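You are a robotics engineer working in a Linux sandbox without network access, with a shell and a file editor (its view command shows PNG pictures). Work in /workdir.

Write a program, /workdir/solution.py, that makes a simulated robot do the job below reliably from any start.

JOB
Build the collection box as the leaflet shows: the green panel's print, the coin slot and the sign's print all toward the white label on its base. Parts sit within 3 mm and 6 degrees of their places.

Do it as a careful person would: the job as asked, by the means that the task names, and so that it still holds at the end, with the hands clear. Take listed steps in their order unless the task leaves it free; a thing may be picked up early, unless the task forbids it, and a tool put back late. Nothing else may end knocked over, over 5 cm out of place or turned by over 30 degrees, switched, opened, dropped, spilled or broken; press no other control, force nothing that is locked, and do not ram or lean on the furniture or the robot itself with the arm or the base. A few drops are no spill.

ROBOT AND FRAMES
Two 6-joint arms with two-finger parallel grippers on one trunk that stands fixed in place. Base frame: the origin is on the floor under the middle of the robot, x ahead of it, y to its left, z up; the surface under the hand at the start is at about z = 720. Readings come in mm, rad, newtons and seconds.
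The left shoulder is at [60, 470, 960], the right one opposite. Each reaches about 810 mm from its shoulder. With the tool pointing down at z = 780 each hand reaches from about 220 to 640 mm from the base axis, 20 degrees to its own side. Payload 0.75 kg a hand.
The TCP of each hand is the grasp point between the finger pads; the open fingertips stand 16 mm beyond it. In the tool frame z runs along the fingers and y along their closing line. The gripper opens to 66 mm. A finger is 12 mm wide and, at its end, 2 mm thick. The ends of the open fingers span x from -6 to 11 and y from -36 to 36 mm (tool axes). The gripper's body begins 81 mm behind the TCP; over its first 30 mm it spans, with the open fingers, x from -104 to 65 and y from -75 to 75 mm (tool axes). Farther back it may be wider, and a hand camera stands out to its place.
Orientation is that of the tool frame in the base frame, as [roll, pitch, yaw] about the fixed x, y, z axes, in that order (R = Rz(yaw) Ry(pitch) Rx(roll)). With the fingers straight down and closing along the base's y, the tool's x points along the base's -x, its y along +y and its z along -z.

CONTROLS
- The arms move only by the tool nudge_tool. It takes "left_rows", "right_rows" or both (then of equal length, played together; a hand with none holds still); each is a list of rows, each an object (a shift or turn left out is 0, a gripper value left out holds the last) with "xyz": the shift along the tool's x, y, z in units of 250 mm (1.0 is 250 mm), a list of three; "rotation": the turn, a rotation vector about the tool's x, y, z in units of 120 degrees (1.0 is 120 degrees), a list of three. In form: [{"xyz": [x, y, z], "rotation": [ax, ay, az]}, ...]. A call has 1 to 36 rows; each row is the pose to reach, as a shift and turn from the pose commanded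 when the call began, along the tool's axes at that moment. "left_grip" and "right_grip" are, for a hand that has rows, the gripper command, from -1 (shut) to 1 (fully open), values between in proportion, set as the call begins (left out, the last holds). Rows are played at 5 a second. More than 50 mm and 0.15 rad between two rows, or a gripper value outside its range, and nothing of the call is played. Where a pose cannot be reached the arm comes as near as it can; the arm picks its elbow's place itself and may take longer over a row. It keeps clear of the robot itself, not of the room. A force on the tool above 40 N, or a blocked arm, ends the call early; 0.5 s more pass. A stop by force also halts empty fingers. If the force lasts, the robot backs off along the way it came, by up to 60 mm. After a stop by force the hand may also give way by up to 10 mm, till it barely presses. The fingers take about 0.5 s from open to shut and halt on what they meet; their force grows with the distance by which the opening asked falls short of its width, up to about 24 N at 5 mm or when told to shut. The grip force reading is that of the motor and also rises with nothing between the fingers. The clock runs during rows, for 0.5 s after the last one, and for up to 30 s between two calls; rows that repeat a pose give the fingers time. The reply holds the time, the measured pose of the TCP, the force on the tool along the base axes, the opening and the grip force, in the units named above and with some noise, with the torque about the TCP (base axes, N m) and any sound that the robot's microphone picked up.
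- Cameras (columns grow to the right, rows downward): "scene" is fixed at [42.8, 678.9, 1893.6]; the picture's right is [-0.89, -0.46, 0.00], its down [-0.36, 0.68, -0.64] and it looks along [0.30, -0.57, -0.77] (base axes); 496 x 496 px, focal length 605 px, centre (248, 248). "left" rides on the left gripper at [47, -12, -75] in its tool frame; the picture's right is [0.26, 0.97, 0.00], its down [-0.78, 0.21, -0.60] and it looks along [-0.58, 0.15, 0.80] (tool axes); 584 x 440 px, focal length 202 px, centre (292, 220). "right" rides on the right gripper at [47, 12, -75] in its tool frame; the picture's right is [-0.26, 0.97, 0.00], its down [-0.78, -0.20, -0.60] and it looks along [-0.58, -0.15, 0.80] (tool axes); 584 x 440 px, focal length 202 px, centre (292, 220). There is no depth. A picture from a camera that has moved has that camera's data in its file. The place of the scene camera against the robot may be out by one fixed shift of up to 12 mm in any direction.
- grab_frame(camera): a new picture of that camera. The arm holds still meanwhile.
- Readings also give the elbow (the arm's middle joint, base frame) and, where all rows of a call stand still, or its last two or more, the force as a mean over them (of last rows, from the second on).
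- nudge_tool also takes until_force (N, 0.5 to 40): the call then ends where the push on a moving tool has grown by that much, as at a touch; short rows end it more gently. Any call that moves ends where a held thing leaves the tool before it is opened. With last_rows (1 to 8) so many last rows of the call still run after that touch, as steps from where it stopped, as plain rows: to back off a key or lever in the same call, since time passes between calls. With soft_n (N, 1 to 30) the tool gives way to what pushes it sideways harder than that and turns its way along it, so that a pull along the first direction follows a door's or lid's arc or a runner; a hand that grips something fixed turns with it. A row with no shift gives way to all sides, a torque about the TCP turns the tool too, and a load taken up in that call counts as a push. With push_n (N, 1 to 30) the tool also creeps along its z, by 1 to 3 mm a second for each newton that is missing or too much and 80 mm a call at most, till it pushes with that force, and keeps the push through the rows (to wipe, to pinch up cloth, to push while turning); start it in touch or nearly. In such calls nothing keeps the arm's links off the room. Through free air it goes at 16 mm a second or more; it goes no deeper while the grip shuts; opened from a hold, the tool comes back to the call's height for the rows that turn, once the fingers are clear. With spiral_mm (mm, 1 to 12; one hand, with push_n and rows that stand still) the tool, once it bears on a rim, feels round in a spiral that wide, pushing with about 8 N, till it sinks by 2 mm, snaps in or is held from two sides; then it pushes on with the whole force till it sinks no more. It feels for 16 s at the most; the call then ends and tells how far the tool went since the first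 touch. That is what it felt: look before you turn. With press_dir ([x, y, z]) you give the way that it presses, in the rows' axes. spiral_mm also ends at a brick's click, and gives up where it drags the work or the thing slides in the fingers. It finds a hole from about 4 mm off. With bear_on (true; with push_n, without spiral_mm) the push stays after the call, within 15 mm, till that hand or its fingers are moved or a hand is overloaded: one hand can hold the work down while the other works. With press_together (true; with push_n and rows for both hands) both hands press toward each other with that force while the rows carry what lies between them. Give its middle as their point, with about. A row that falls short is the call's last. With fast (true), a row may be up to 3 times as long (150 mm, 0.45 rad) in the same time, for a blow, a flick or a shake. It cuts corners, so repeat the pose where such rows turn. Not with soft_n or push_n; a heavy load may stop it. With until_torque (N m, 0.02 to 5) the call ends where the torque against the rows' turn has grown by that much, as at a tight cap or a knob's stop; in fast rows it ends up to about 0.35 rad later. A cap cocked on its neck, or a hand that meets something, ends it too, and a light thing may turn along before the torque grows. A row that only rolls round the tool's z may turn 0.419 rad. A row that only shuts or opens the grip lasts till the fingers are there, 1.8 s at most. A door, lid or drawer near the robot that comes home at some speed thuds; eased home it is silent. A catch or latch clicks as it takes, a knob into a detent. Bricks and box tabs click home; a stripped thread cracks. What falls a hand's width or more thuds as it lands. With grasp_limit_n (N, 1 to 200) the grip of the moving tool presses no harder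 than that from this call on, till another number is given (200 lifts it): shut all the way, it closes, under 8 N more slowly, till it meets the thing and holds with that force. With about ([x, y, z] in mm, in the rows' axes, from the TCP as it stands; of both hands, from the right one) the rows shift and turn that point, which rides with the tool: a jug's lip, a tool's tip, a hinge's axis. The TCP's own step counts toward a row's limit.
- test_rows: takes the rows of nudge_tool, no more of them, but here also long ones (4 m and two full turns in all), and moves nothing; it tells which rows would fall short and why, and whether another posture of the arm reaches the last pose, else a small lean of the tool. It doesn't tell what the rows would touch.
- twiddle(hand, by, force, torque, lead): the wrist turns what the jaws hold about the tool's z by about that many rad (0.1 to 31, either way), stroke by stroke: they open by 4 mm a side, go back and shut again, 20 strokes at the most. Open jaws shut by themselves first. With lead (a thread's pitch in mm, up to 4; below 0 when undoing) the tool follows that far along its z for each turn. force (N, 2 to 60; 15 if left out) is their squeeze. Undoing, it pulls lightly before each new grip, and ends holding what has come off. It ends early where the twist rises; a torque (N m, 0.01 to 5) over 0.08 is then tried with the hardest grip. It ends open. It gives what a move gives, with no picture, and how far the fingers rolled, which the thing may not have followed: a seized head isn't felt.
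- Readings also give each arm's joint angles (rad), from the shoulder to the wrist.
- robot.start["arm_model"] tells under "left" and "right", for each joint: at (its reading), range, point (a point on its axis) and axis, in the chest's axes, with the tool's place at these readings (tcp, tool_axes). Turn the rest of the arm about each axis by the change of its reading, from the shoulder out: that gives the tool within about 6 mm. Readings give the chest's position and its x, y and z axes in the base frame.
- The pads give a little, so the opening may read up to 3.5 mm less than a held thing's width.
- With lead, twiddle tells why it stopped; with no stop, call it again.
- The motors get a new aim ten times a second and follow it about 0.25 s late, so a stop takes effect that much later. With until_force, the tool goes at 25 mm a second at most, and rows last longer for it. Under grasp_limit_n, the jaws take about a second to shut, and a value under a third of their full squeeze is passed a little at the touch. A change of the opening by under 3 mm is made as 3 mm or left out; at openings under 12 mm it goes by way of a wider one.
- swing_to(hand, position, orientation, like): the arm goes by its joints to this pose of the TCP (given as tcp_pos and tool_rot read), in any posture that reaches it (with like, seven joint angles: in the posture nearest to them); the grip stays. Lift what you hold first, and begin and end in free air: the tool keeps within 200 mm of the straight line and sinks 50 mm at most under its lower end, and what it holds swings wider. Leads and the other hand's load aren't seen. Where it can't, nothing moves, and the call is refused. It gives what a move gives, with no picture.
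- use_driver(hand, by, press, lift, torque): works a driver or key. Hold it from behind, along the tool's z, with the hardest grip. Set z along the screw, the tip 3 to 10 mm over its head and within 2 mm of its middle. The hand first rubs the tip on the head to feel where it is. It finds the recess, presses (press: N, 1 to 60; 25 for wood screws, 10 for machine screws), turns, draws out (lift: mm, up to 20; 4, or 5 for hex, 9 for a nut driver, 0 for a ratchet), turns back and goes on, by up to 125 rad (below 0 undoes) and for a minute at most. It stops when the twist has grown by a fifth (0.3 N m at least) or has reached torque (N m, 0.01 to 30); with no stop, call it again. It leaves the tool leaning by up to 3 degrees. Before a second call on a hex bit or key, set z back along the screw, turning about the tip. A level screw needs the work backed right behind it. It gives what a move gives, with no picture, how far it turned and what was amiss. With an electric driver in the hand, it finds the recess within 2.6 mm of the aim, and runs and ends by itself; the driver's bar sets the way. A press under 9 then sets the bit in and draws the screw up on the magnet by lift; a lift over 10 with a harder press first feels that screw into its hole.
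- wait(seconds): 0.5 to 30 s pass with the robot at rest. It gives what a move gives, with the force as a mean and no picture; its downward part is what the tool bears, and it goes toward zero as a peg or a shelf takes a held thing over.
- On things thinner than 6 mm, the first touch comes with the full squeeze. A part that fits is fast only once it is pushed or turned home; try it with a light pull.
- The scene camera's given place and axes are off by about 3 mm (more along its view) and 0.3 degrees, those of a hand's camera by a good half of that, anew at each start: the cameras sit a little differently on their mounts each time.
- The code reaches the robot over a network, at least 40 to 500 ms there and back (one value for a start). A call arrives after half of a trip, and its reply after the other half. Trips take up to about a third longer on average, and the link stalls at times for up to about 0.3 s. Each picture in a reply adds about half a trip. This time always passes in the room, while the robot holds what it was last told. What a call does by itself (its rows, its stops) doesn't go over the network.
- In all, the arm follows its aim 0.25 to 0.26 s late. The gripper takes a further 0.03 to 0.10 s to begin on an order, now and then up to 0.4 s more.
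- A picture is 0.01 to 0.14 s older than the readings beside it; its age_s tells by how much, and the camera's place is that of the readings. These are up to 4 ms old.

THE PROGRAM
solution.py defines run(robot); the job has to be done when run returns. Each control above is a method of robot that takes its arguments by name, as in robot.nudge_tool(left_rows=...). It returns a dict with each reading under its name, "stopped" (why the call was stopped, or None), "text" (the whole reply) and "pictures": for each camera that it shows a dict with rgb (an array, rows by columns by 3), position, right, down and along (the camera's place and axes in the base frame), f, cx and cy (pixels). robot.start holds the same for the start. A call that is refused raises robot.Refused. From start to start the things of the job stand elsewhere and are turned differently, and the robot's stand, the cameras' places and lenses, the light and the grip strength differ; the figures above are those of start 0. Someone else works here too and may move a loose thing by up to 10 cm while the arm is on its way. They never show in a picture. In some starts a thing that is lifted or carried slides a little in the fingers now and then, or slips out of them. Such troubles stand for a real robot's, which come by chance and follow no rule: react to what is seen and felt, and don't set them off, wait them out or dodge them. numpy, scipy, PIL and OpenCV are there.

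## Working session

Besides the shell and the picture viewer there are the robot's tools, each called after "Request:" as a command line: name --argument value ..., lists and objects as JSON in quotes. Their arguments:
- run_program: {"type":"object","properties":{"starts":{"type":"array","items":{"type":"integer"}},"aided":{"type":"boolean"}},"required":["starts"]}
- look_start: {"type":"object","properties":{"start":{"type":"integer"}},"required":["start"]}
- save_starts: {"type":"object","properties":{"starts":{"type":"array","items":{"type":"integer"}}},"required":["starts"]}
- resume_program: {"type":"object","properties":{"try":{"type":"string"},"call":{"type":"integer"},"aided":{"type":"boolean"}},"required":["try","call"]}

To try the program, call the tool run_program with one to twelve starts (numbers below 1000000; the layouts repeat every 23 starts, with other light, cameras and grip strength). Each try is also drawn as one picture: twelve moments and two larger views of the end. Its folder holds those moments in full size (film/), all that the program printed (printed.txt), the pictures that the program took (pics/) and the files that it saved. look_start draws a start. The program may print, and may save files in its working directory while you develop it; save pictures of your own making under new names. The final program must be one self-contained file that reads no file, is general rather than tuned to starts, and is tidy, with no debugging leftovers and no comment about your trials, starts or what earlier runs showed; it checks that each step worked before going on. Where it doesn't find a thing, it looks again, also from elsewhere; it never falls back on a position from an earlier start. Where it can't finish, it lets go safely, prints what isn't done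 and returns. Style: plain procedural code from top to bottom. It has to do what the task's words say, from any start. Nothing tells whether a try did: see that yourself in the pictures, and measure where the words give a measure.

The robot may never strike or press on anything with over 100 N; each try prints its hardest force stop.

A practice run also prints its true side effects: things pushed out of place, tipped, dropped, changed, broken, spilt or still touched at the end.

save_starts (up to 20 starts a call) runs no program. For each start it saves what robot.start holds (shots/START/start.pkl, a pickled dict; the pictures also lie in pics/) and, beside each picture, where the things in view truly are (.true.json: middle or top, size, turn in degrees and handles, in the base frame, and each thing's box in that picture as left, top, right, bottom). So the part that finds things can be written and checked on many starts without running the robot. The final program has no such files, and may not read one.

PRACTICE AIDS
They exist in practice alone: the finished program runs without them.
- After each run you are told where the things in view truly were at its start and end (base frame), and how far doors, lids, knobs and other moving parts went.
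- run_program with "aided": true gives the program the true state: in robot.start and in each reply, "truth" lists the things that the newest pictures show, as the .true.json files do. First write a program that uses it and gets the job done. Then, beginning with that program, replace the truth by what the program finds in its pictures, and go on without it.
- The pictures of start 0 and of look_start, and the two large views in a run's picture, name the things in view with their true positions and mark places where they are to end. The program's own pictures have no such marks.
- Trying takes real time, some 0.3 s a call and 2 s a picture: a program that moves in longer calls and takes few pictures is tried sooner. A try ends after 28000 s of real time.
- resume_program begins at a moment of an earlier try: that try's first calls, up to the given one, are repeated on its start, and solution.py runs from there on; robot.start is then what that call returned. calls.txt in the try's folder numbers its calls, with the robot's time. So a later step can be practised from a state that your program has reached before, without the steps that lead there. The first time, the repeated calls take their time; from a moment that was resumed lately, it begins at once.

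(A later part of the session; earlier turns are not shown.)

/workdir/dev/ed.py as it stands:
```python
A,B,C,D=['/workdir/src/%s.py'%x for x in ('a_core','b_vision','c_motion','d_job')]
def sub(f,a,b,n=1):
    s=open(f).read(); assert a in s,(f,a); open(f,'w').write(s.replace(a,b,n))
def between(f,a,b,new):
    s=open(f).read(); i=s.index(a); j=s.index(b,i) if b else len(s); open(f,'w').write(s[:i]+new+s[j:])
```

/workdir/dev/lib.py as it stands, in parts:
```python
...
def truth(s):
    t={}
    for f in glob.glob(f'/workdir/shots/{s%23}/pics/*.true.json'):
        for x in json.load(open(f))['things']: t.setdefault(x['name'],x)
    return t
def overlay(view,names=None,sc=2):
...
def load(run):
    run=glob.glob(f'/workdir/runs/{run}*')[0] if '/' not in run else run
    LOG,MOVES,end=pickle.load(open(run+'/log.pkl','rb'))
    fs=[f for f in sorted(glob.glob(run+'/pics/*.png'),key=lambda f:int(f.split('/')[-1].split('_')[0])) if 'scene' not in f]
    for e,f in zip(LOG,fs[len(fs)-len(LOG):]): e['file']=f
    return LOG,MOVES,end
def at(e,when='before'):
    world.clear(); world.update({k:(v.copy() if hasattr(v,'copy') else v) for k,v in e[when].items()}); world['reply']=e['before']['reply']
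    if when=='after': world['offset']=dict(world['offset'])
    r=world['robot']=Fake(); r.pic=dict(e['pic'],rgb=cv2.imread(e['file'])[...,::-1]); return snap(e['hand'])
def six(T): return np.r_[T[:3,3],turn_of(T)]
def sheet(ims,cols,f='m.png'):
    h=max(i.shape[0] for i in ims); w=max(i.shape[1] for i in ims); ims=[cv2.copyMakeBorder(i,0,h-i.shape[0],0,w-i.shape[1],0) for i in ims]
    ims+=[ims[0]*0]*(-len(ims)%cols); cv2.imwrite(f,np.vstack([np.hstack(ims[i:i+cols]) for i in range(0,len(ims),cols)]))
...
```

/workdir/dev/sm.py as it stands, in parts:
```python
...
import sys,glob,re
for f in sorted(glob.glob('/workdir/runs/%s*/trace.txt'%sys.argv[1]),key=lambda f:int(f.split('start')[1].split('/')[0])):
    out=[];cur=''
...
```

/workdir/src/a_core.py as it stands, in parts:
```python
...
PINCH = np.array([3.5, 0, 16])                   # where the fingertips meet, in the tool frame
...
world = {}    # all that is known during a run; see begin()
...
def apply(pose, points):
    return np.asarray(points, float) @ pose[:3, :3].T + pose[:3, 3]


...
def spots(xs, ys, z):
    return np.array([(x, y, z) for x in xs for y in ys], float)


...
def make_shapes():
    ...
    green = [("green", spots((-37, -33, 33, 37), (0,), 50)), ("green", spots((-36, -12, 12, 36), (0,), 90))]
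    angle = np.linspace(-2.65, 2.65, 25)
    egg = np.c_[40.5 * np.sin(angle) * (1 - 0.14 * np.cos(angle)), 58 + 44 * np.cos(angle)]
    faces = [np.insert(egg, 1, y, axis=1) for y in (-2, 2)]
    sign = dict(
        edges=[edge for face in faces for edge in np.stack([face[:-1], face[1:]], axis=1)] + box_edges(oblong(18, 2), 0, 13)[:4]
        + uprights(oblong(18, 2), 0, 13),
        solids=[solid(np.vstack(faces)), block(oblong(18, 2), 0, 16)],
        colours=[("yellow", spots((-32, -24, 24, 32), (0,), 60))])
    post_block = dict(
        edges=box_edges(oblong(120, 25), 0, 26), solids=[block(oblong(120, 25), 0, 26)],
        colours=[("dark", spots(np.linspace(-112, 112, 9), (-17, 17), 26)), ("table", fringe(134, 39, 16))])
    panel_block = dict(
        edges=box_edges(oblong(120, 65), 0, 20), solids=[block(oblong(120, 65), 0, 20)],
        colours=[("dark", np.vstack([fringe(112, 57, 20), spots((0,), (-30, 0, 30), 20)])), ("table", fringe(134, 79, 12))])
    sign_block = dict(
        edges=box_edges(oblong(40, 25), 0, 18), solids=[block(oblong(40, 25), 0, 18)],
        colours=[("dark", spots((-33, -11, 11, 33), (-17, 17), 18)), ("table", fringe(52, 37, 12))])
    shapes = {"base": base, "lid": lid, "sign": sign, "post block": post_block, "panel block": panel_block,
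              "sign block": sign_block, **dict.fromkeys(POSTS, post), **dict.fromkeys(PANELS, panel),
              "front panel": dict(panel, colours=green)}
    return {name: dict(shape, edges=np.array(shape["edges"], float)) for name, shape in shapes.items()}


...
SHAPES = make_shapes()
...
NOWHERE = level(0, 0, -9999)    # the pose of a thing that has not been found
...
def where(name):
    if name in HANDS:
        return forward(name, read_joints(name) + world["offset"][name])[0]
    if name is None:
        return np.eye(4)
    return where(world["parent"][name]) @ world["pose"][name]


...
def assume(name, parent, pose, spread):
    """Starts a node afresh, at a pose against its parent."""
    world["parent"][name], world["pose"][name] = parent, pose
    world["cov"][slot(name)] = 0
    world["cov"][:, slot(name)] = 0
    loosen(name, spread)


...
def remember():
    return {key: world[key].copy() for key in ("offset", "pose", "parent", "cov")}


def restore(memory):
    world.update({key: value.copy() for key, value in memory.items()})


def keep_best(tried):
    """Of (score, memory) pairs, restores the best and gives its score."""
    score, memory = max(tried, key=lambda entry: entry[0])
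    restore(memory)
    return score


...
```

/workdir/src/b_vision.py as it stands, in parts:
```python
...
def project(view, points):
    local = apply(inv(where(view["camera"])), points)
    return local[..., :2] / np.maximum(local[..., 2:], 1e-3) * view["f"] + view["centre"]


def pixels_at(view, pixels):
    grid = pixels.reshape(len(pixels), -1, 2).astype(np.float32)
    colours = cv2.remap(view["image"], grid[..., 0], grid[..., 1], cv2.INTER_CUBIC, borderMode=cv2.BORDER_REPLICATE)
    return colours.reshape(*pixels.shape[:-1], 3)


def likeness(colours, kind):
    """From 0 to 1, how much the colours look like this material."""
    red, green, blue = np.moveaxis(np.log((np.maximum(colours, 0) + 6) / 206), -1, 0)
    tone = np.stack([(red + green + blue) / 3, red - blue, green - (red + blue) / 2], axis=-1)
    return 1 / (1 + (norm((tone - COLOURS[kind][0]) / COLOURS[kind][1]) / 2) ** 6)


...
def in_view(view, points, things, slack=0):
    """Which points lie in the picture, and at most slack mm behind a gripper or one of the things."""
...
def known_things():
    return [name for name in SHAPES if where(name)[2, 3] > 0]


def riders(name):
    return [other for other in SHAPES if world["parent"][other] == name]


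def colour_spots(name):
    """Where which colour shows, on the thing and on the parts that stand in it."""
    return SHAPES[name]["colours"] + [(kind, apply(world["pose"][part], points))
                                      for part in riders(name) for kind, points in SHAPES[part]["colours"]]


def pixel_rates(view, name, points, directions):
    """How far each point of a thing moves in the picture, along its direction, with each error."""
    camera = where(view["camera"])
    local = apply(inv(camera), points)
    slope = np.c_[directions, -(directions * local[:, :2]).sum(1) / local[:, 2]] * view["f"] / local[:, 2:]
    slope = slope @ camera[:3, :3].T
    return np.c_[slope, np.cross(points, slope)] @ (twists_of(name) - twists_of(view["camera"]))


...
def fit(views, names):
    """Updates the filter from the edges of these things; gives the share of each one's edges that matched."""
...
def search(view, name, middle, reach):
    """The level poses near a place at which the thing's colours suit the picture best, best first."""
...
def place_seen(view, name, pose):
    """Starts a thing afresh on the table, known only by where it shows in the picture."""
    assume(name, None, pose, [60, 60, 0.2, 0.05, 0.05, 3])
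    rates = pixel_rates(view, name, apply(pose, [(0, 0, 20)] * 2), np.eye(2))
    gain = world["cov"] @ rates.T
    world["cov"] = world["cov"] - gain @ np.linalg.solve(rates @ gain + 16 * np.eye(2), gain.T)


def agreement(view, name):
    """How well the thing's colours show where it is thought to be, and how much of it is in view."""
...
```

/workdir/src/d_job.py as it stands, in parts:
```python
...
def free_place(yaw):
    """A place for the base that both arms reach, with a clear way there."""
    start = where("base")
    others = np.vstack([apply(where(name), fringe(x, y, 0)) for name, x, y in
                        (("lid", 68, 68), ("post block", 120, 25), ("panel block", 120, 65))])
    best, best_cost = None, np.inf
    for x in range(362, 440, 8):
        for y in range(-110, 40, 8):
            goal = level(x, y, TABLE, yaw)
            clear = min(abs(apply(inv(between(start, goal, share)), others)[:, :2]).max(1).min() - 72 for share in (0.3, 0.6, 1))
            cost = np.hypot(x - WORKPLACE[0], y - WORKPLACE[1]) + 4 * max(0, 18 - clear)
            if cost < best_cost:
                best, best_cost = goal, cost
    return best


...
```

```bash
cd /workdir && cp -r src dev/src_ctx5 && cat dev/lib.py dev/mm.py dev/t31.py dev/t30.py; ls runs; python3 dev/sm.py 018
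```

```text
# loads the sources as one module, for offline work
import glob, pickle, json, time
exec(''.join(open(f).read() for f in sorted(glob.glob('/workdir/src/[a-y]_*.py'))))
np.set_printoptions(precision=2,suppress=True,linewidth=200)
TN={'base':'collection box base','lid':'slotted lid','sign':'egg-shaped sign','sign block':'egg-shaped sign'}
def truth(s):
    t={}
    for f in glob.glob(f'/workdir/shots/{s%23}/pics/*.true.json'):
        for x in json.load(open(f))['things']: t.setdefault(x['name'],x)
    return t
def overlay(view,names=None,sc=2):
    im=cv2.resize((255*(view['image'][...,::-1].clip(0,255)/255)**.8).astype(np.uint8),None,fx=sc,fy=sc,interpolation=cv2.INTER_CUBIC)
    for n in names or known_things():
        if n not in world['pose']: continue
        px,nr,_,_,br=edge_samples(view,n)
        if not len(px): continue
        pl,st=edge_peaks(view,px,nr,4); m=(st*np.exp(-.5*(pl/br[:,None]/.8)**2)).max(1)
        for u,k in zip(px,m): cv2.circle(im,tuple(int(a*16) for a in (u+.5)*sc-.5),12,(0,255,0) if k>.25 else (0,0,255),-1,cv2.LINE_AA,4)
    return im
class Fake:
    def grab_frame(s,camera): return {'pictures':{camera:s.pic}}
def load(run):
    run=glob.glob(f'/workdir/runs/{run}*')[0] if '/' not in run else run
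    LOG,MOVES,end=pickle.load(open(run+'/log.pkl','rb'))
    fs=[f for f in sorted(glob.glob(run+'/pics/*.png'),key=lambda f:int(f.split('/')[-1].split('_')[0])) if 'scene' not in f]
    for e,f in zip(LOG,fs[len(fs)-len(LOG):]): e['file']=f
    return LOG,MOVES,end
def at(e,when='before'):
    world.clear(); world.update({k:(v.copy() if hasattr(v,'copy') else v) for k,v in e[when].items()}); world['reply']=e['before']['reply']
    if when=='after': world['offset']=dict(world['offset'])
    r=world['robot']=Fake(); r.pic=dict(e['pic'],rgb=cv2.imread(e['file'])[...,::-1]); return snap(e['hand'])
def six(T): return np.r_[T[:3,3],turn_of(T)]
def sheet(ims,cols,f='m.png'):
    h=max(i.shape[0] for i in ims); w=max(i.shape[1] for i in ims); ims=[cv2.copyMakeBorder(i,0,h-i.shape[0],0,w-i.shape[1],0) for i in ims]
    ims+=[ims[0]*0]*(-len(ims)%cols); cv2.imwrite(f,np.vstack([np.hstack(ims[i:i+cols]) for i in range(0,len(ims),cols)]))
def note(*a): pass
# mm.py scale cols run:call[b|r] ...
from lib import *
import sys
sc=float(sys.argv[1]); ims=[]; L={}
for a in sys.argv[3:]:
    r,a,*crop=a.split(':'); LOG=L.setdefault(r,None) or load(r)[0]; L[r]=LOG
    c=int(a.rstrip('br')); e=min(LOG,key=lambda e:abs(e['call']-c)); v=at(e,'before' if a[-1]=='b' or 'fitted' not in e else 'fitted')
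    im=overlay(v,['none'] if a[-1]=='r' else None,sc)
    if crop: x0,y0,x1,y1=[int(int(k)*sc) for k in crop[0].split(',')]; im=im[y0:y1,x0:x1].copy()
    cv2.putText(im,r[4:]+' '+str(e['call'])+e['hand'][0],(3,14),0,.5,(0,255,255)); ims.append(im)
sheet(ims,int(sys.argv[2]))
# crops round a thing: t31.py scale cols name run:call ...
from lib import *
import sys
sc=float(sys.argv[1]); ims=[]; L={}; name=sys.argv[3].replace('_',' '); R=int(240/sc)
for a in sys.argv[4:]:
    r,a=a.split(':'); LOG=L.setdefault(r,None) or load(r)[0]; L[r]=LOG
    c=int(a.rstrip('br')); i=min(range(len(LOG)),key=lambda i:abs(LOG[i]['call']-c)); e=LOG[i]
    if 'fitted' not in e: e['fitted']=dict(LOG[i+1]['before'])
    v=at(e,'before' if a[-1]=='b' else 'fitted'); im=overlay(v,['none'] if a[-1]=='r' else None,sc)
    px=project(v,apply(where(name),[(0,0,40)]))[0].astype(int); x0,y0=[int(np.clip(k-R,0,m-2*R)*sc) for k,m in zip(px,(584,440))]
    im=im[y0:y0+480,x0:x0+480].copy(); cv2.putText(im,r[4:]+' '+str(e['call'])+e['hand'][0],(3,14),0,.5,(0,255,255)); ims.append(im)
sheet(ims,int(sys.argv[2]))
# estimated against true place of the held part, in the base's frame
from lib import *
import sys
def things(e):
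    t=e['truth']; return t['things'] if isinstance(t,dict) else t
TN={'post':'grooved post','back':'back panel','firs':'side pane','seco':'side pane','fron':'front panel','lid':'slotted lid','sign':'egg-shaped sign'}
for a in sys.argv[1:]:
    run,lo,hi=a.split(':'); LOG=load(run)[0]; print(run)
    for e,b in zip(LOG,LOG[1:]):
        if not (int(lo)<=e['call']<=int(hi) and b['call']==e['call']+1 and b['hand']!=e['hand'] and 'fitted' in e): continue
        world.clear(); world.update(e['fitted']); name=held_by(e['hand'])
        if not name: continue
        T=things(e)+things(b); base=[x for x in T if x['name']=='collection box base']; H=SHAPES[name]['edges'][...,2].max()
        c=apply(where(name),(0,0,H/2)); P=[x for x in T if x['name']==TN[name[:4]]]
        if not P or not base: continue
        p=min(P,key=lambda x:norm(np.array(x['centre'])-c)); B=level(*base[0]['centre'][:2],720,base[0]['yaw'])
        tr=apply(inv(B),p['centre']); es=apply(inv(where('base')),c)
        print(b['call'],name,'est',es.round(1),'est-true',(es-tr).round(1),'tilt %.0f/%d'%(tilt_of(where(name)),p['tilt']),'yaw %.0f'%((yaw_of(where(name))-yaw_of(where('base'))-p['yaw']+base[0]['yaw']+45)%90-45),'foot %.1f/%d'%(corners_of([name])[:,2].min(),p['foot_top_z'][0]))
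002_start1
004_start0
005_start0
006_start0
007_start0
008_start0
009_start0
009_start12
009_start20
009_start4
010_start0
011_start0
012_start0
013_start0
014_start0
015_start0
016_start11
016_start12
016_start16
016_start22
016_start4
016_start9
017_start101
017_start104
017_start108
017_start114
017_start117
017_start122
018_start101
018_start104
018_start108
018_start117
018_start200
018_start201
018_start202
018_start203
018_start205
018_start206
018_start101 drag-r drag-r | p1@46 h.. | p2@89 h.. | p3@131 h.. !slid 3/1@169 h.. | p4@193 h.. h.. h.. h.. h.. | back@298 h... | first@341 h... | second@381 h... pr0.91 | front@427 h... | lid@466 h... pr0.23 | sign@509 h... END@554
018_start104 NO-base@2 NO-base@4 NO-postblock@9 NO-panelblock@9 drag-r refound-base@14 drag-r | p1@43 h. !slid 1/5@76. h.. h.. h.. h.. h.. h.. h.. h.. h.. h.. END@282
018_start108 NO-signblock@2 NO-signblock@4 drag-r | p1@29 h... | p2@73 !slid 3/1@92 h.. | p3@115 h.. | p4@156 h.. | back@188 !slid 3/0@201 h... | first@229 !slid 3/1@240 h... | second@268 h... pr0.84 | front@310 h... | lid@357 !unseen 21.40@376 !unseen 21.40@380 !unseen 21.40@384 !unseen 21.40@388 !unseen 21.40@392 !slid 4/0@396 !unseen 21.40@402 !unseen 21.40@407 NO-base@408 NO-base@410 NO-base@412 NO-base@414 NO-base@416 NO-base@418 {419 stopped in row 7 (right hand): the arm was blocked (hand on the other arm} NO-base@420 !unseen 21.20@425 !unseen 21.20@429 !unseen 21.20@433 !unseen 21.20@437 {439 stopped in row 35 (left hand): the force on the tool changed by as much a} END@444
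018_start117 drag-r | p1@30 h.. | p2@73 h.. h.. h... | p3@151 h.. | p4@189 !slid 15/5@205 h.. h.. | back@247 h... | first@293 h... | second@334 h... pr0.90 | front@376 h... | lid@416 | lid@424 refound-lid@426 | lid@427 h... !slid 1/5@466. !slid 1/5@469. h... pr0.26 | sign@500 h.... END@548
018_start200 NO-signblock@2 NO-panelblock@7 drag-r | p1@38 h.. | p2@81 h.. | p3@125 h.. | p4@167 h.. | back@205 h... | first@245 h... | second@289 h... pr0.80 | front@335 h... | lid@375 h... NO-base@416 NO-base@418 NO-base@420 NO-base@422 NO-base@424 NO-base@426 NO-base@428 h... h.. !slid 1/6@478. !slid 1/5@481. h... !slid 1/6@508. !slid 1/6@511. h.... !slid 0/5@542. h.. h.. !slid 0/6@587. !slid 0/6@590. h.... h... h.... h... {701 stopped in row 24 (left hand): the force on the tool changed by as much a} END@706
018_start201 NO-signblock@2 drag-r | p1@27 h.. | p2@69 h.. h.. h.. h.. h.. h.. | p3@200 !slid 5/1@212 h.. | p4@238 h.. | back@275 !slid 3/1@296 h... | first@317 !slid 3/2@337 h... | second@362 h... pr0.90 | front@405 h... | lid@446 h... pr0.21 | sign@489 !slid 10/3@504 h !slid 3/2@515... END@531
018_start202 NO-postblock@5 NO-panelblock@5 NO-postblock@7 drag-r | p1@32 h.. | p2@72 h.. | p3@115 h.. | p4@154 h.. | back@190 h... | first@236 h... | second@281 h... pr0.84 | front@327 h.. !slid 6/2@360. | lid@369 !unseen 21.60@392 NO-base@394 NO-base@396 NO-base@398 NO-base@400 NO-base@402 NO-base@404 NO-base@406 h... h.... h... NO-base@483 NO-base@485 NO-base@487 NO-base@489 NO-base@491 NO-base@493 NO-base@495 NO-base@497 NO-base@499 NO-base@501 NO-base@503 NO-base@505 NO-base@507 NO-base@509 NO-base@511 NO-base@513 NO-base@515 NO-base@517 NO-base@519 NO-base@521 NO-base@523 NO-base@525 NO-base@527 NO-base@529 NO-base@531 NO-base@533 NO-base@535 NO-base@537 NO-base@539 NO-base@541 NO-base@543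 NO-base@545 NO-base@547 NO-base@549 NO-base@551 NO-base@553 NO-base@555 NO-base@557 NO-base@559 NO-base@561 NO-base@563 NO-base@565 NO-base@567 NO-base@569 NO-base@571 NO-base@573 NO-base@575 NO-base@577 NO-base@579 NO-base@581 NO-base@583 NO-base@585 NO-base@587 NO-base@589 NO-base@591 NO-base@593 NO-base@595 NO-base@597 NO-base@599 NO-base@601 NO-base@603 NO-base@605 NO-base@607 NO-base@609 NO-base@611 NO-base@613 NO-base@615 NO-base@617 NO-base@619 NO-base@621 NO-base@623 NO-base@625 NO-base@627 NO-base@629 NO-base@631 NO-base@633 NO-base@635 NO-base@637 NO-base@639 NO-base@641 NO-base@643 NO-base@645 NO-base@647 NO-base@649 NO-base@651 NO-base@653 NO-base@655 NO-base@657 NO-base@659 NO-base@661 NO-base@663 NO-base@665 NO-base@667 NO-base@669 NO-base@671 NO-base@673 NO-base@675 NO-base@677 NO-base@679 NO-base@681 NO-base@683 NO-base@685 NO-base@687 NO-base@689 NO-base@691 NO-base@693 NO-base@695 NO-base@697 NO-base@699 NO-base@701 NO-base@703 NO-base@705 NO-base@707 NO-base@709 NO-base@711 NO-base@713 NO-base@715 NO-base@717 NO-base@719 NO-base@721 NO-base@723 NO-base@725 NO-base@727 NO-base@729 NO-base@731 NO-base@733 pr0.26 | sign@738 NO-base@751 NO-base@753 NO-base@755 NO-base@757 NO-base@759 NO-base@761 NO-base@763 NO-base@765 NO-base@767 NO-base@769 NO-base@771 NO-base@773 NO-base@775 NO-base@777 NO-base@779 NO-base@781 NO-base@783 NO-base@785 NO-base@787 NO-base@789 NO-base@791 NO-base@793 NO-base@795 NO-base@797 NO-base@799 NO-base@801 NO-base@803 NO-base@805 NO-base@807 NO-base@809 NO-base@811 NO-base@813 NO-base@815 NO-base@817 NO-base@819 NO-base@821 NO-base@823 NO-base@825 NO-base@827 NO-base@829 NO-base@831 NO-base@833 NO-base@835 NO-base@837 NO-base@839 NO-base@841 NO-base@843 NO-base@845 NO-base@847 h... END@879
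018_start203 drag-r refound-base@14 drag-r | p1@42 h.. | p2@84 !slid 4/0@102 h.. | p3@124 h.. | p4@164 h.. | back@200 !slid 3/1@220 h... | first@249 h..... | second@298 h... pr0.90 | front@344 h.. h... | lid@404 !slid 4/1@421 h... h... pr0.21 | sign@471 h... END@513
018_start205 drag-l | p1@30 h.. | p2@72 h.. | p3@115 h.. | p4@155 !slid 24/6@171 h.. h.. | back@212 h... h.... | first@283 h... | second@329 h... pr0.91 | front@373 h... | lid@414 {427 stopped in row 10 (left hand): the held thing left the tool; the commande} !slid 0/7@428 !lost 0.00@428 END@435
018_start206 NO-signblock@2 NO-signblock@4 NO-signblock@6 NO-signblock@8 NO-signblock@10 NO-signblock@12 END@15
```

```bash
cd /workdir/dev && cat > t36.py <<'EOF'
# detection benchmark over the first surveys of all logged runs: t36.py name [run glob]
from lib import *
import sys
name=sys.argv[1].replace('_',' ')
TT={'base':'collection box base','lid':'slotted lid','sign block':'egg-shaped sign','post block':'grooved post','panel block':'front panel'}
def tr(run):
    s=int(run.split('start')[1]); return truth(s)
def cands(view,name,middle,reach):
    memory,out=remember(),[]
    for k,(suits,pose) in enumerate(search(view,name,middle,reach)):
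        place_seen(view,name,pose); sh=fit([view],[name,*riders(name)])[name]; c,cov=agreement(view,name)
        out.append((c*sh*min(1,.4+cov),k,suits,sh,c,cov,*six(where(name))[[0,1,5]])); restore(memory)
    return np.array(sorted(out,reverse=True))
for run in sorted(sum([glob.glob('/workdir/runs/%s*'%g) for g in sys.argv[2:]],[])):
    LOG,_,end=load(run); t=tr(run).get(TT[name])
    hand='right' if name in('post block','panel block') else 'left'
    for e in LOG[:12]:
        if e['hand']!=hand: continue
        v=at(e)
        if apply(where(hand),PINCH)[2]<950 or e['call']>14: continue
        assume(name,None,NOWHERE,np.zeros(6))
        c=cands(v,name,(470,where(hand)[1,3]),300)
        p=np.array(t['centre'][:2]) if t else np.zeros(2)
        print(run.split('/')[-1][:3],run.split('start')[1],e['call'],'true',p.round(),'|',c[0].round(2),'| next',c[1][[0,6,7,8]].round(2))
EOF
OMP_NUM_THREADS=1 python3 t36.py sign_block 016 018 2>&1 | tail -50
```

```text
016 11 2 true [468. 308.] | [  0.64   1.     0.71   0.8    0.79   1.   477.41 313.03 100.69] | next [  0.59 477.4  318.33 -79.49]
016 11 4 true [468. 308.] | [  0.49   0.     0.67   0.76   0.65   1.   469.75 308.86 100.73] | next [  0.48 470.02 308.45 -79.13]
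016 11 6 true [468. 308.] | [  0.25   1.     0.62   0.57   0.68   0.25 455.91 317.49  86.88] | next [  0.24 447.81 329.1  -98.65]
016 12 2 true [380. 334.] | [  0.63   0.     0.74   0.83   0.76   1.   408.2  318.5  -93.73] | next [  0.59 415.12 317.3   86.66]
016 16 2 true [522. 294.] | [  0.71   3.     0.75   0.77   0.91   1.   543.78 283.72  56.52] | next [   0.68  540.66  283.25 -123.32]
016 22 2 true [599. 326.] | [  0.43   6.     0.49   0.82   0.52   1.   793.61 116.04 -89.5 ] | next [  0.37 777.09 117.7   90.93]
016 22 4 true [599. 326.] | [  0.58   1.     0.81   0.76   0.77   1.   631.14 314.76 -78.64] | next [  0.37 611.7  314.95 102.06]
016 22 6 true [599. 326.] | [   0.51    1.      0.54    0.63    0.81    1.    396.08 -214.69  109.99] | next [   0.5   386.71 -228.71  107.86]
016 22 8 true [599. 326.] | [  0.68   1.     0.8    0.81   0.84   1.   619.98 335.47 -77.83] | next [  0.68 621.1  336.06 102.36]
016 4 2 true [409. 363.] | [  0.8    0.     0.81   0.87   0.92   1.   419.19 362.35 120.04] | next [  0.79 418.09 364.09 -60.12]
016 9 2 true [422. 307.] | [  0.89   2.     0.76   0.9    0.99   1.   435.51 301.51  62.12] | next [   0.87  439.53  297.12 -117.85]
018 101 2 true [422. 307.] | [  0.89   3.     0.72   0.9    0.99   1.   434.79 301.72  66.25] | next [  0.88 430.26 306.77  63.32]
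018 104 2 true [380. 334.] | [  0.8    0.     0.76   0.9    0.88   1.   402.76 335.32 -90.19] | next [  0.79 401.39 337.37  89.86]
018 104 4 true [380. 334.] | [  0.83   0.     0.79   0.9    0.92   0.71 377.86 342.13  91.34] | next [  0.81 353.24 337.1  -87.91]
018 104 6 true [380. 334.] | [  0.61   1.     0.83   0.73   0.84   1.   391.2  344.21  91.55] | next [  0.32 401.33 368.18  87.7 ]
018 108 2 true [522. 294.] | [  0.37   3.     0.58   0.57   0.72   0.5  639.71 300.99 -46.18] | next [  0.35 632.07 313.92 133.16]
018 108 4 true [522. 294.] | [  0.59   0.     0.76   0.76   0.77   1.   543.03 297.42  60.81] | next [   0.51  534.74  295.92 -120.18]
018 108 6 true [522. 294.] | [   0.74    0.      0.88    0.82    0.9     1.    542.28  295.69 -118.37] | next [  0.71 541.55 295.66  61.65]
018 117 2 true [454. 365.] | [  0.78   0.     0.87   0.79   0.99   1.   451.18 371.63 -77.41] | next [  0.78 447.28 372.91 102.56]
018 200 2 true [522. 294.] | [   0.35    1.      0.59    0.51    0.76    0.5   722.94  273.1  -147.86] | next [  0.33 653.85 312.32 132.7 ]
018 200 4 true [522. 294.] | [   0.74    1.      0.84    0.8     0.93    1.    542.46  292.83 -120.75] | next [  0.71 540.89 299.9   62.17]
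018 201 2 true [508. 389.] | [  0.8    2.     0.64   0.85   0.94   0.88 473.16 426.04 114.84] | next [  0.21 479.84 386.02  89.45]
018 201 4 true [508. 389.] | [  0.75   0.     0.75   0.86   0.86   1.   524.39 406.24 112.54] | next [  0.74 534.34 387.17 105.41]
018 202 2 true [426. 360.] | [  0.79   1.     0.86   0.89   0.89   1.   419.29 374.61  84.  ] | next [  0.79 424.79 371.56 -95.82]
018 203 2 true [473. 306.] | [  0.73   5.     0.65   0.87   0.94   0.5  481.3  307.65 -61.1 ] | next [  0.71 483.66 314.05 118.33]
018 205 2 true [451. 374.] | [  0.87   0.     0.83   0.9    0.96   0.96 472.9  386.04  59.64] | next [   0.58  466.45  371.95 -120.17]
018 206 2 true [599. 326.] | [  0.38   2.     0.52   0.76   0.5    1.   774.25 116.86 -89.35] | next [  0.37 767.77 124.32  89.94]
018 206 4 true [599. 326.] | [  0.64   0.     0.71   0.83   0.77   1.   616.62 339.88 -74.3 ] | next [  0.64 616.63 339.8  105.81]
018 206 6 true [599. 326.] | [  0.16   5.     0.57   0.73   0.55   0.   617.4  333.82 -75.73] | next [   0.13  591.94  330.07 -123.94]
018 206 8 true [599. 326.] | [  0.65   2.     0.71   0.82   0.79   1.   617.38 344.09 106.93] | next [  0.64 616.67 342.8  -73.06]
018 206 10 true [599. 326.] | [   0.38    1.      0.62    0.47    0.81    1.    393.04 -216.    115.02] | next [   0.37  393.16 -216.3   -64.98]
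018 206 12 true [599. 326.] | [  0.56   2.     0.72   0.84   0.66   1.   621.1  339.34 -72.57] | next [  0.49 618.42 319.17 101.06]
```

```bash
cd /workdir/dev && cat > t37.py <<'EOF'
from lib import *
import sys
ims=[]
for a in sys.argv[2:]:
    name=sys.argv[1].replace('_',' '); run,call=a.split(':'); LOG=load(run)[0]; e=min(LOG,key=lambda e:abs(e['call']-int(call))); v=at(e); assume(name,None,NOWHERE,np.zeros(6))
    memory,tried=remember(),[]
    for suits,pose in search(v,name,(470,where(e['hand'])[1,3]),300):
        place_seen(v,name,pose); sh=fit([v],[name,*riders(name)]); c,cov=agreement(v,name); tried.append((c*sh[name]*min(1,.4+cov),remember())); restore(memory)
    q=keep_best(tried); im=overlay(v,[name,*riders(name)],4); out=[]
    for kind,p in colour_spots(name):
        p=apply(where(name),p); seen=in_view(v,p,known_things(),6); px=project(v,p[seen])
        if not len(px): continue
        col=pixels_at(v,px); l=likeness(col,kind)
        r,g,b=np.log((np.maximum(col,0)+6)/206).T
        out.append('%s %.2f n%d %s'%(kind,l.mean(),len(l),np.median(np.c_[(r+g+b)/3,r-b,g-(r+b)/2],0)))
        for u,k in zip(px,l): cv2.circle(im,tuple(int(a) for a in (u+.5)*4),3,(255,255,0) if k>.5 else (255,0,255),-1)
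    print(a,'%.2f'%q,' | '.join(out))
    x,y=(project(v,apply(where(name),[(0,0,40)]))[0]*4).astype(int); x=np.clip(x-200,0,584*4-400); y=np.clip(y-200,0,440*4-400); ims.append(im[y:y+400,x:x+400])
sheet(ims,4)
EOF
OMP_NUM_THREADS=1 python3 t37.py sign_block 016_start11:2 016_start11:4 016_start12:2 016_start22:4 016_start22:6 018_start108:2 018_start108:4 018_start200:2 018_start206:2 018_start206:4 018_start206:8 018_start206:12
```

```text
016_start11:2 0.64 dark 0.54 n5 [-1.81  0.88 -0.05] | table 0.94 n18 [-0.14  0.02 -0.  ] | yellow 0.94 n4 [-1.22  2.21  0.72]
016_start11:4 0.49 dark 0.26 n4 [-2.38  1.33  0.01] | table 0.95 n19 [-0.16  0.02  0.  ] | yellow 0.96 n4 [-1.26  2.24  0.73]
016_start12:2 0.63 dark 0.62 n5 [-1.81  0.94 -0.01] | table 0.95 n20 [-0.11  0.04  0.01] | yellow 0.70 n4 [-1.26  1.9   0.56]
016_start22:4 0.58 dark 0.52 n4 [-2.16  0.88 -0.01] | table 0.82 n19 [-0.29  0.06  0.  ] | yellow 1.00 n4 [-1.28  2.07  0.66]
016_start22:6 0.50 dark 0.92 n8 [-1.57  0.66 -0.01] | table 0.60 n23 [-0.39  0.07  0.01]
018_start108:2 0.38 dark 0.99 n2 [-1.3   0.67  0.04] | table 0.81 n10 [-0.09  0.03 -0.  ] | yellow 0.50 n2 [-1.22  1.15  0.24]
018_start108:4 0.55 dark 0.45 n5 [-1.93  0.97  0.03] | table 0.98 n18 [-0.3   0.04  0.01] | yellow 0.99 n4 [-1.08  1.82  0.57]
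018_start200:2 0.46 dark 0.84 n5 [-1.12  0.83  0.04] | table 0.85 n13 [-0.1   0.04  0.  ]
018_start206:2 0.36 dark 0.40 n5 [-1.36  1.14  0.1 ] | table 0.95 n20 [-0.17  0.07  0.01] | yellow 0.30 n4 [-1.31  1.27  0.13]
018_start206:4 0.64 dark 0.46 n4 [-1.88  1.08  0.05] | table 0.93 n19 [-0.23  0.11  0.01] | yellow 1.00 n4 [-1.06  2.14  0.71]
018_start206:8 0.64 dark 0.49 n4 [-1.92  1.07  0.06] | table 0.98 n17 [-0.23  0.1   0.01] | yellow 0.98 n4 [-1.1   2.14  0.72]
018_start206:12 0.57 dark 0.28 n4 [-1.92  1.24  0.12] | table 0.92 n19 [-0.23  0.1   0.01] | yellow 1.00 n4 [-0.91  1.98  0.65]
```

View /workdir/dev/m.png

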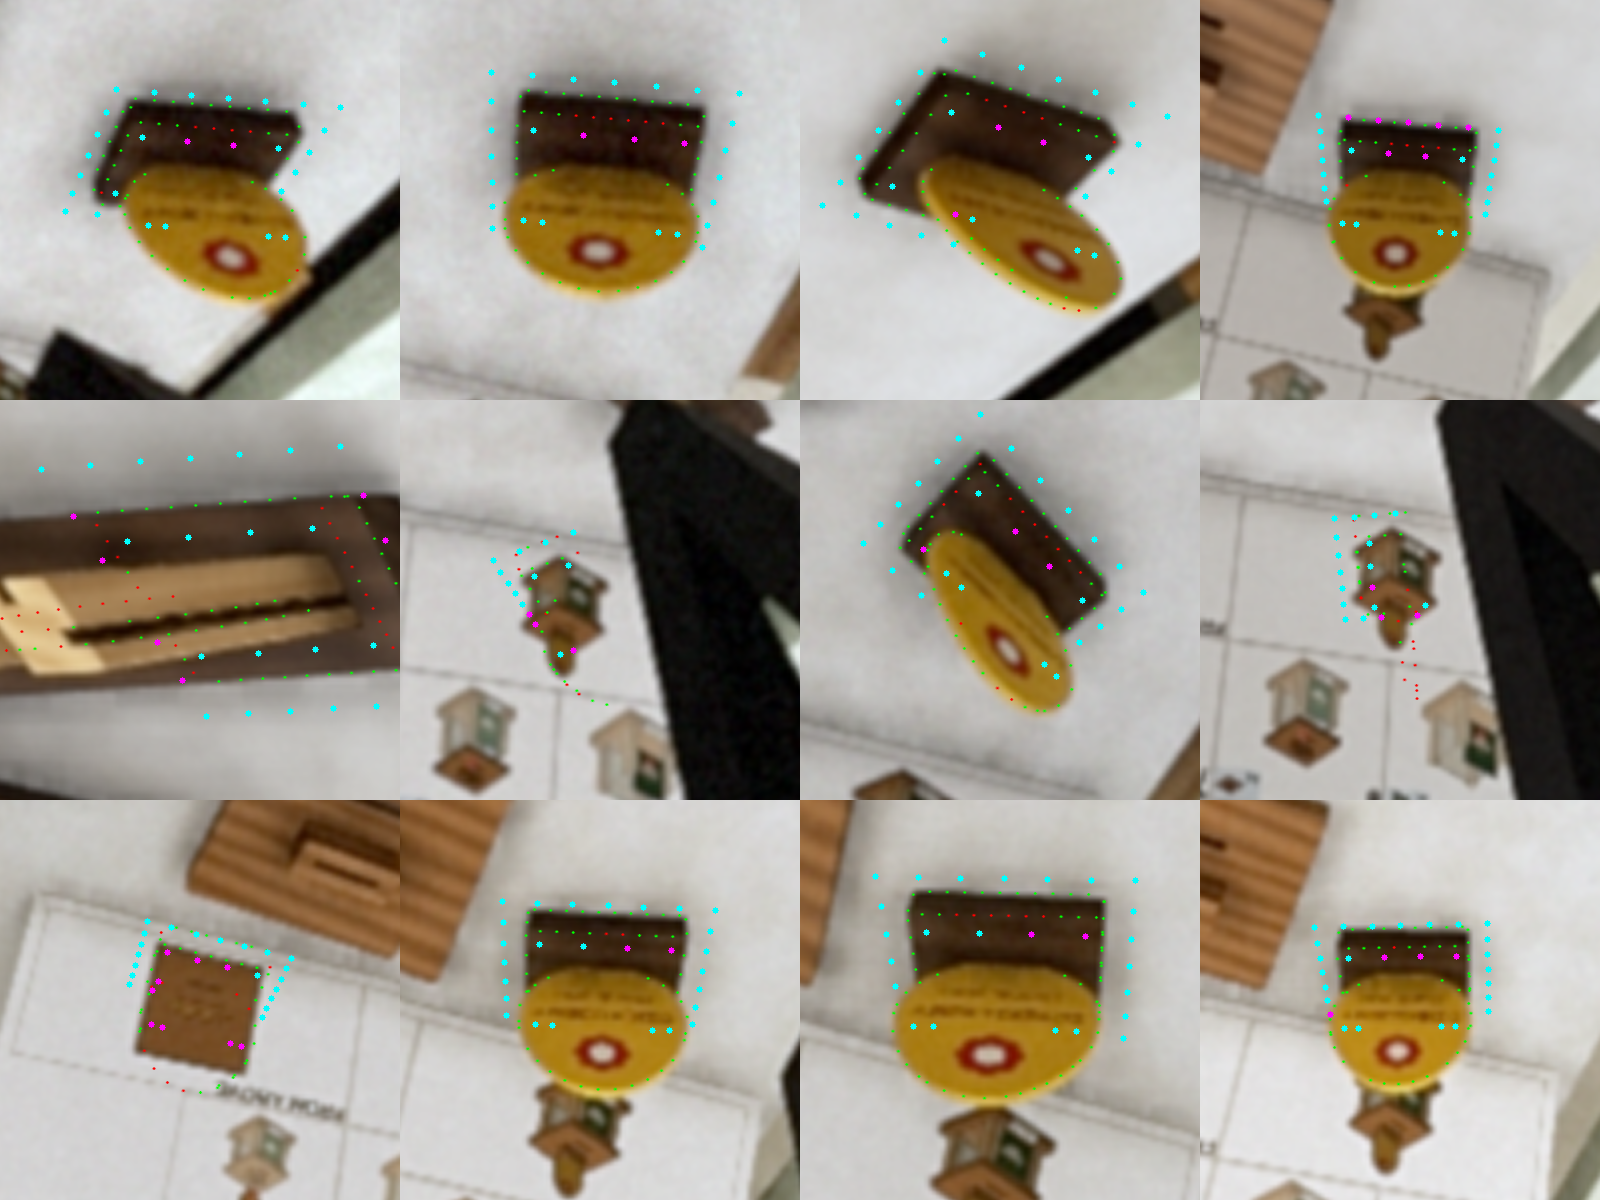

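```bash
cd /workdir/dev && cat > e6.py <<'EOF'
from ed import *
sub(B,'''           "hole":''','''           "shade": ((-1.8, 0.9, 0), (0.55, 0.4, 0.12)),
           "hole":''')
sub(A,'''colours=[("dark", spots((-33, -11, 11, 33), (-17, 17), 18))''','''colours=[("shade", spots((-33, -11, 11, 33), (-17, 17), 18))''')
sub(A,'''colours=[("yellow", spots((-32, -24, 24, 32), (0,), 60))])''','''colours=[("yellow", spots((-32, -24, 24, 32), (0,), 60)), ("yellow", spots((-10, -6, 6, 10), (0,), 96))])''')
between(B,'def colour_spots','def pixel_rates','''def colour_spots(name):
    """Where which colour shows, on the thing and on the parts that stand in it and fill its holes."""
    own = [(kind, points) for kind, points in SHAPES[name]["colours"] if kind != "hole" or not riders(name)]
    return own + [(kind, apply(world["pose"][part], points)) for part in riders(name) for kind, points in SHAPES[part]["colours"]]


''')
EOF
python3 e6.py; export OMP_NUM_THREADS=1; (python3 t36.py sign_block 016 018 > a.txt 2>&1 &  python3 t36.py base 016 018 > b.txt 2>&1; wait); cut -c1-150 a.txt; echo; cut -c1-150 b.txt
```

```text
016 11 2 true [468. 308.] | [  0.72   0.     0.79   0.8    0.9    1.   480.75 305.46  98.91] | next [  0.66 481.82 309.19 -81.3 ]
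016 11 4 true [468. 308.] | [  0.58   0.     0.74   0.72   0.8    1.   473.51 299.19 -82.63] | next [  0.57 465.72 322.67 105.1 ]
016 11 6 true [468. 308.] | [  0.27   2.     0.52   0.71   0.95   0.   459.42 329.2  -78.82] | next [  0.25 457.7  332.24 100.5 ]
016 12 2 true [380. 334.] | [  0.75   0.     0.83   0.83   0.9    1.   400.43 334.67 -90.45] | next [  0.72 402.97 334.07  89.5 ]
016 16 2 true [522. 294.] | [  0.69   4.     0.67   0.77   0.89   1.   547.64 272.2   54.98] | next [   0.4   549.87  286.1  -128.61]
016 22 2 true [599. 326.] | [  0.24   2.     0.47   0.75   0.8    0.   618.58 360.78 -73.07] | next [  0.24 614.   356.4  106.28]
016 22 4 true [599. 326.] | [  0.73   0.     0.92   0.77   0.94   1.   629.73 316.02 101.64] | next [  0.7  630.35 316.38 -79.03]
016 22 6 true [599. 326.] | [  0.2    3.     0.41   0.61   0.34   1.   605.2  135.31 168.34] | next [  0.16 609.83 142.31   2.6 ]
016 22 8 true [599. 326.] | [  0.77   1.     0.95   0.81   0.96   1.   620.2  337.49 -77.39] | next [  0.75 620.15 337.63 102.29]
016 4 2 true [409. 363.] | [  0.81   0.     0.88   0.87   0.93   1.   397.76 379.59 125.58] | next [  0.81 444.47 340.24 112.18]
016 9 2 true [422. 307.] | [  0.52   3.     0.53   0.9    0.58   1.   430.72 306.97  63.82] | next [   0.52  439.12  298.41 -117.89]
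018 101 2 true [422. 307.] | [  0.57   6.     0.49   0.88   0.65   1.   430.38 303.94  63.41] | next [   0.57  430.49  304.32 -116.68]
018 104 2 true [380. 334.] | [  0.65   2.     0.56   0.89   0.73   1.   387.09 343.38  91.63] | next [  0.59 391.01 337.73 -88.05]
018 104 4 true [380. 334.] | [  0.82   0.     0.77   0.9    0.91   0.71 377.83 342.16  91.34] | next [  0.8  353.81 336.94 -88.8 ]
018 104 6 true [380. 334.] | [  0.68   6.     0.58   0.79   0.86   1.   356.54 330.68 -86.97] | next [  0.62 386.65 341.5   91.26]
018 108 2 true [522. 294.] | [  0.28   5.     0.46   0.72   0.98   0.   503.85 305.82  68.13] | next [   0.26  502.22  295.72 -111.86]
018 108 4 true [522. 294.] | [  0.73   0.     0.88   0.76   0.95   1.   542.64 297.26  60.88] | next [   0.61  533.92  298.21 -119.2 ]
018 108 6 true [522. 294.] | [  0.56   3.     0.68   0.78   0.71   1.   541.65 302.07  62.62] | next [   0.55  542.31  302.01 -117.39]
018 117 2 true [454. 365.] | [  0.83   0.     0.88   0.84   0.99   1.   456.6  367.25 -79.23] | next [  0.78 452.91 368.84 100.81]
018 200 2 true [522. 294.] | [  0.26   1.     0.46   0.68   0.94   0.   527.15 311.56  69.33] | next [   0.22  503.85  302.94 -112.04]
018 200 4 true [522. 294.] | [   0.78    1.      0.85    0.81    0.95    1.    541.07  298.55 -117.73] | next [  0.73 540.58 299.23  62.15]
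018 201 2 true [508. 389.] | [  0.3    4.     0.69   0.42   0.71   0.92 465.35 396.47 -46.47] | next [  0.28 460.47 408.14 131.8 ]
018 201 4 true [508. 389.] | [  0.83   1.     0.8    0.86   0.96   1.   525.26 401.52 110.78] | next [  0.82 528.38 401.66 -69.64]
018 202 2 true [426. 360.] | [  0.62   0.     0.77   0.89   0.69   1.   421.85 370.71 -95.99] | next [  0.59 418.93 372.72  83.95]
018 203 2 true [473. 306.] | [  0.45   6.     0.68   0.51   0.97   0.5  498.02 301.03 -82.25] | next [  0.17 456.37 324.63  86.09]
018 205 2 true [451. 374.] | [  0.55   3.     0.64   0.91   0.61   0.96 461.16 390.12  61.69] | next [   0.55  470.18  389.25 -120.25]
018 206 2 true [599. 326.] | [  0.31   2.     0.49   0.81   0.38   1.   485.9  155.9   -9.83] | next [  0.29 519.24 150.4  170.26]
018 206 4 true [599. 326.] | [  0.79   2.     0.83   0.83   0.96   1.   615.16 345.91 -71.87] | next [  0.75 620.6  322.56  99.97]
018 206 6 true [599. 326.] | [  0.18   7.     0.52   0.51   0.9    0.   613.04 328.44 122.15] | next [  0.17 609.1  327.4  -61.18]
018 206 8 true [599. 326.] | [  0.78   1.     0.86   0.79   0.98   1.   615.76 337.54 105.94] | next [  0.76 616.09 337.44 -74.29]
018 206 10 true [599. 326.] | [   0.22    2.      0.51    0.32    0.67    1.    383.82 -193.62  -65.49] | next [   0.16  376.   -180.22  114.73]
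018 206 12 true [599. 326.] | [  0.7    0.     0.88   0.76   0.93   1.   620.05 325.16 103.24] | next [  0.69 619.81 325.16 -76.71]

016 11 2 true [411. -66.] | [   0.56    0.      0.79    0.95    0.97    0.2   405.86  -69.57 -106.48] | next [  0.39 407.24 -66.49  75.18]
016 11 4 true [411. -66.] | [   0.29    0.      0.75    0.5     0.58    1.    467.97  141.68 -168.07] | next [  0.27 473.54 147.63 -76.64]
016 11 6 true [411. -66.] | [   0.9     0.      1.      0.93    0.97    0.82  410.81  -62.76 -105.72] | next [  0.34 469.93 123.    10.55]
016 12 2 true [534. -26.] | [   0.88    0.      0.94    0.96    0.92    0.75  529.37  -41.21 -101.4 ] | next [   0.31  508.56  -44.95 -103.42]
016 16 2 true [519. -84.] | [  0.94   0.     1.02   0.96   0.98   0.88 522.93 -84.97 -55.06] | next [  0.38 530.19 -74.25  37.57]
016 22 2 true [475. -14.] | [   0.93    0.      1.03    0.96    0.96    1.    482.55  -14.59 -107.39] | next [  0.4  483.1   -7.62 163.71]
016 22 4 true [475. -14.] | [   0.92    0.      1.01    0.96    0.96    0.88  478.79  -14.28 -107.62] | next [  0.39 473.91 -18.52 -18.37]
016 22 6 true [475. -14.] | [   0.93    0.      0.92    0.95    0.97    0.73  483.56  -13.14 -107.06] | next [  0.38 486.51  -8.07  73.58]
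016 22 8 true [475. -14.] | [   0.96    0.      0.95    0.96    1.      0.6   481.6   -12.66 -107.24] | next [  0.41 481.88 -11.13  73.15]
016 4 2 true [520.  -5.] | [  0.92   0.     0.95   0.94   0.98   0.75 520.23 -17.82 -78.55] | next [  0.41 519.06 -11.58 103.33]
016 9 2 true [506. -67.] | [   0.9     0.      0.92    0.95    0.95    0.75  504.66  -81.1  -122.35] | next [  0.37 496.49 -89.27 -34.65]
018 101 2 true [506. -67.] | [   0.76    0.      0.8     0.94    0.94    0.45  503.87  -80.23 -122.64] | next [  0.27 514.1  -45.79 159.09]
018 104 2 true [534. -26.] | [   0.7     0.      0.81    0.95    0.92    0.41  524.46  -42.89 -103.  ] | next [  0.21 532.03  64.6  -65.89]
018 104 4 true [534. -26.] | [  0.37   0.     0.79   0.82   0.46   0.62 502.89 -32.52  78.1 ] | next [  0.26 486.08 176.38 158.09]
018 104 6 true [534. -26.] | [   0.83    0.      0.99    0.9     0.92    0.96  518.45  -31.16 -102.24] | next [  0.36 518.18 -30.72 -11.51]
018 108 2 true [519. -84.] | [  0.76   0.     0.8    0.91   0.98   0.45 521.58 -79.79 -54.86] | next [  0.27 430.55 109.74  30.46]
018 108 4 true [519. -84.] | [  0.3    6.     0.67   0.5    0.61   0.75 602.14 -21.18  36.18] | next [  0.15 542.19 -34.95  77.32]
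018 108 6 true [519. -84.] | [  0.92   0.     1.01   0.95   0.96   0.83 522.96 -82.17 -53.39] | next [  0.37 525.91 -79.35  37.12]
018 117 2 true [543.  -3.] | [   0.94    0.      0.91    0.95    0.99    0.64  546.78   -1.9  -101.18] | next [  0.38 553.66   2.05  88.78]
018 200 2 true [519. -84.] | [  0.85   0.     0.81   0.95   0.99   0.5  522.19 -77.9  -55.1 ] | next [   0.18  485.07 -115.28  -24.87]
018 200 4 true [519. -84.] | [  0.35   2.     0.69   0.54   0.66   0.71 605.41 -16.96  37.1 ] | next [   0.33  597.64  -23.91 -144.78]
018 201 2 true [505. -19.] | [  0.91   0.     0.92   0.93   0.98   0.75 514.62  -8.53 -66.65] | next [  0.36 518.4   -5.13 115.27]
018 201 4 true [505. -19.] | [  0.92   0.     0.97   0.96   0.95   0.75 523.49 -10.31 -65.92] | next [  0.37 525.75  -9.53  24.88]
018 202 2 true [508. -15.] | [  0.95   0.     0.95   0.96   0.99   0.68 525.13   5.11 -61.9 ] | next [  0.39 522.73   3.36 118.18]
018 203 2 true [458. -61.] | [  0.91   0.     0.93   0.93   0.98   0.75 463.77 -59.12 -64.66] | next [  0.37 463.59 -63.19  24.46]
018 205 2 true [472.   7.] | [   0.87    0.      0.99    0.93    0.94    0.82  469.66   -6.89 -123.9 ] | next [  0.38 460.83  -8.63 143.51]
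018 206 2 true [475. -14.] | [   0.93    0.      1.      0.96    0.97    0.77  480.47  -11.   -107.54] | next [  0.4  478.98  -3.08 163.51]
018 206 4 true [475. -14.] | [  0.4    0.     0.8    0.88   0.46   0.62 486.28  -8.74  74.22] | next [  0.28 548.7  206.13 172.02]
018 206 6 true [475. -14.] | [   0.9     0.      0.99    0.96    0.94    0.83  486.24   -8.4  -106.23] | next [  0.39 483.8   -9.9   73.39]
018 206 8 true [475. -14.] | [  0.25   3.     0.67   0.42   0.59   0.83 565.16 189.06  82.18] | next [  0.25 564.18 187.53  -7.87]
018 206 10 true [475. -14.] | [   0.8     0.      0.86    0.93    0.95    0.5   485.17  -10.84 -106.51] | next [  0.34 487.54  -5.31  74.22]
018 206 12 true [475. -14.] | [   0.67    0.      0.72    0.91    0.96    0.36  485.17  -10.28 -106.4 ] | next [  0.26 575.99 230.32 123.45]
```

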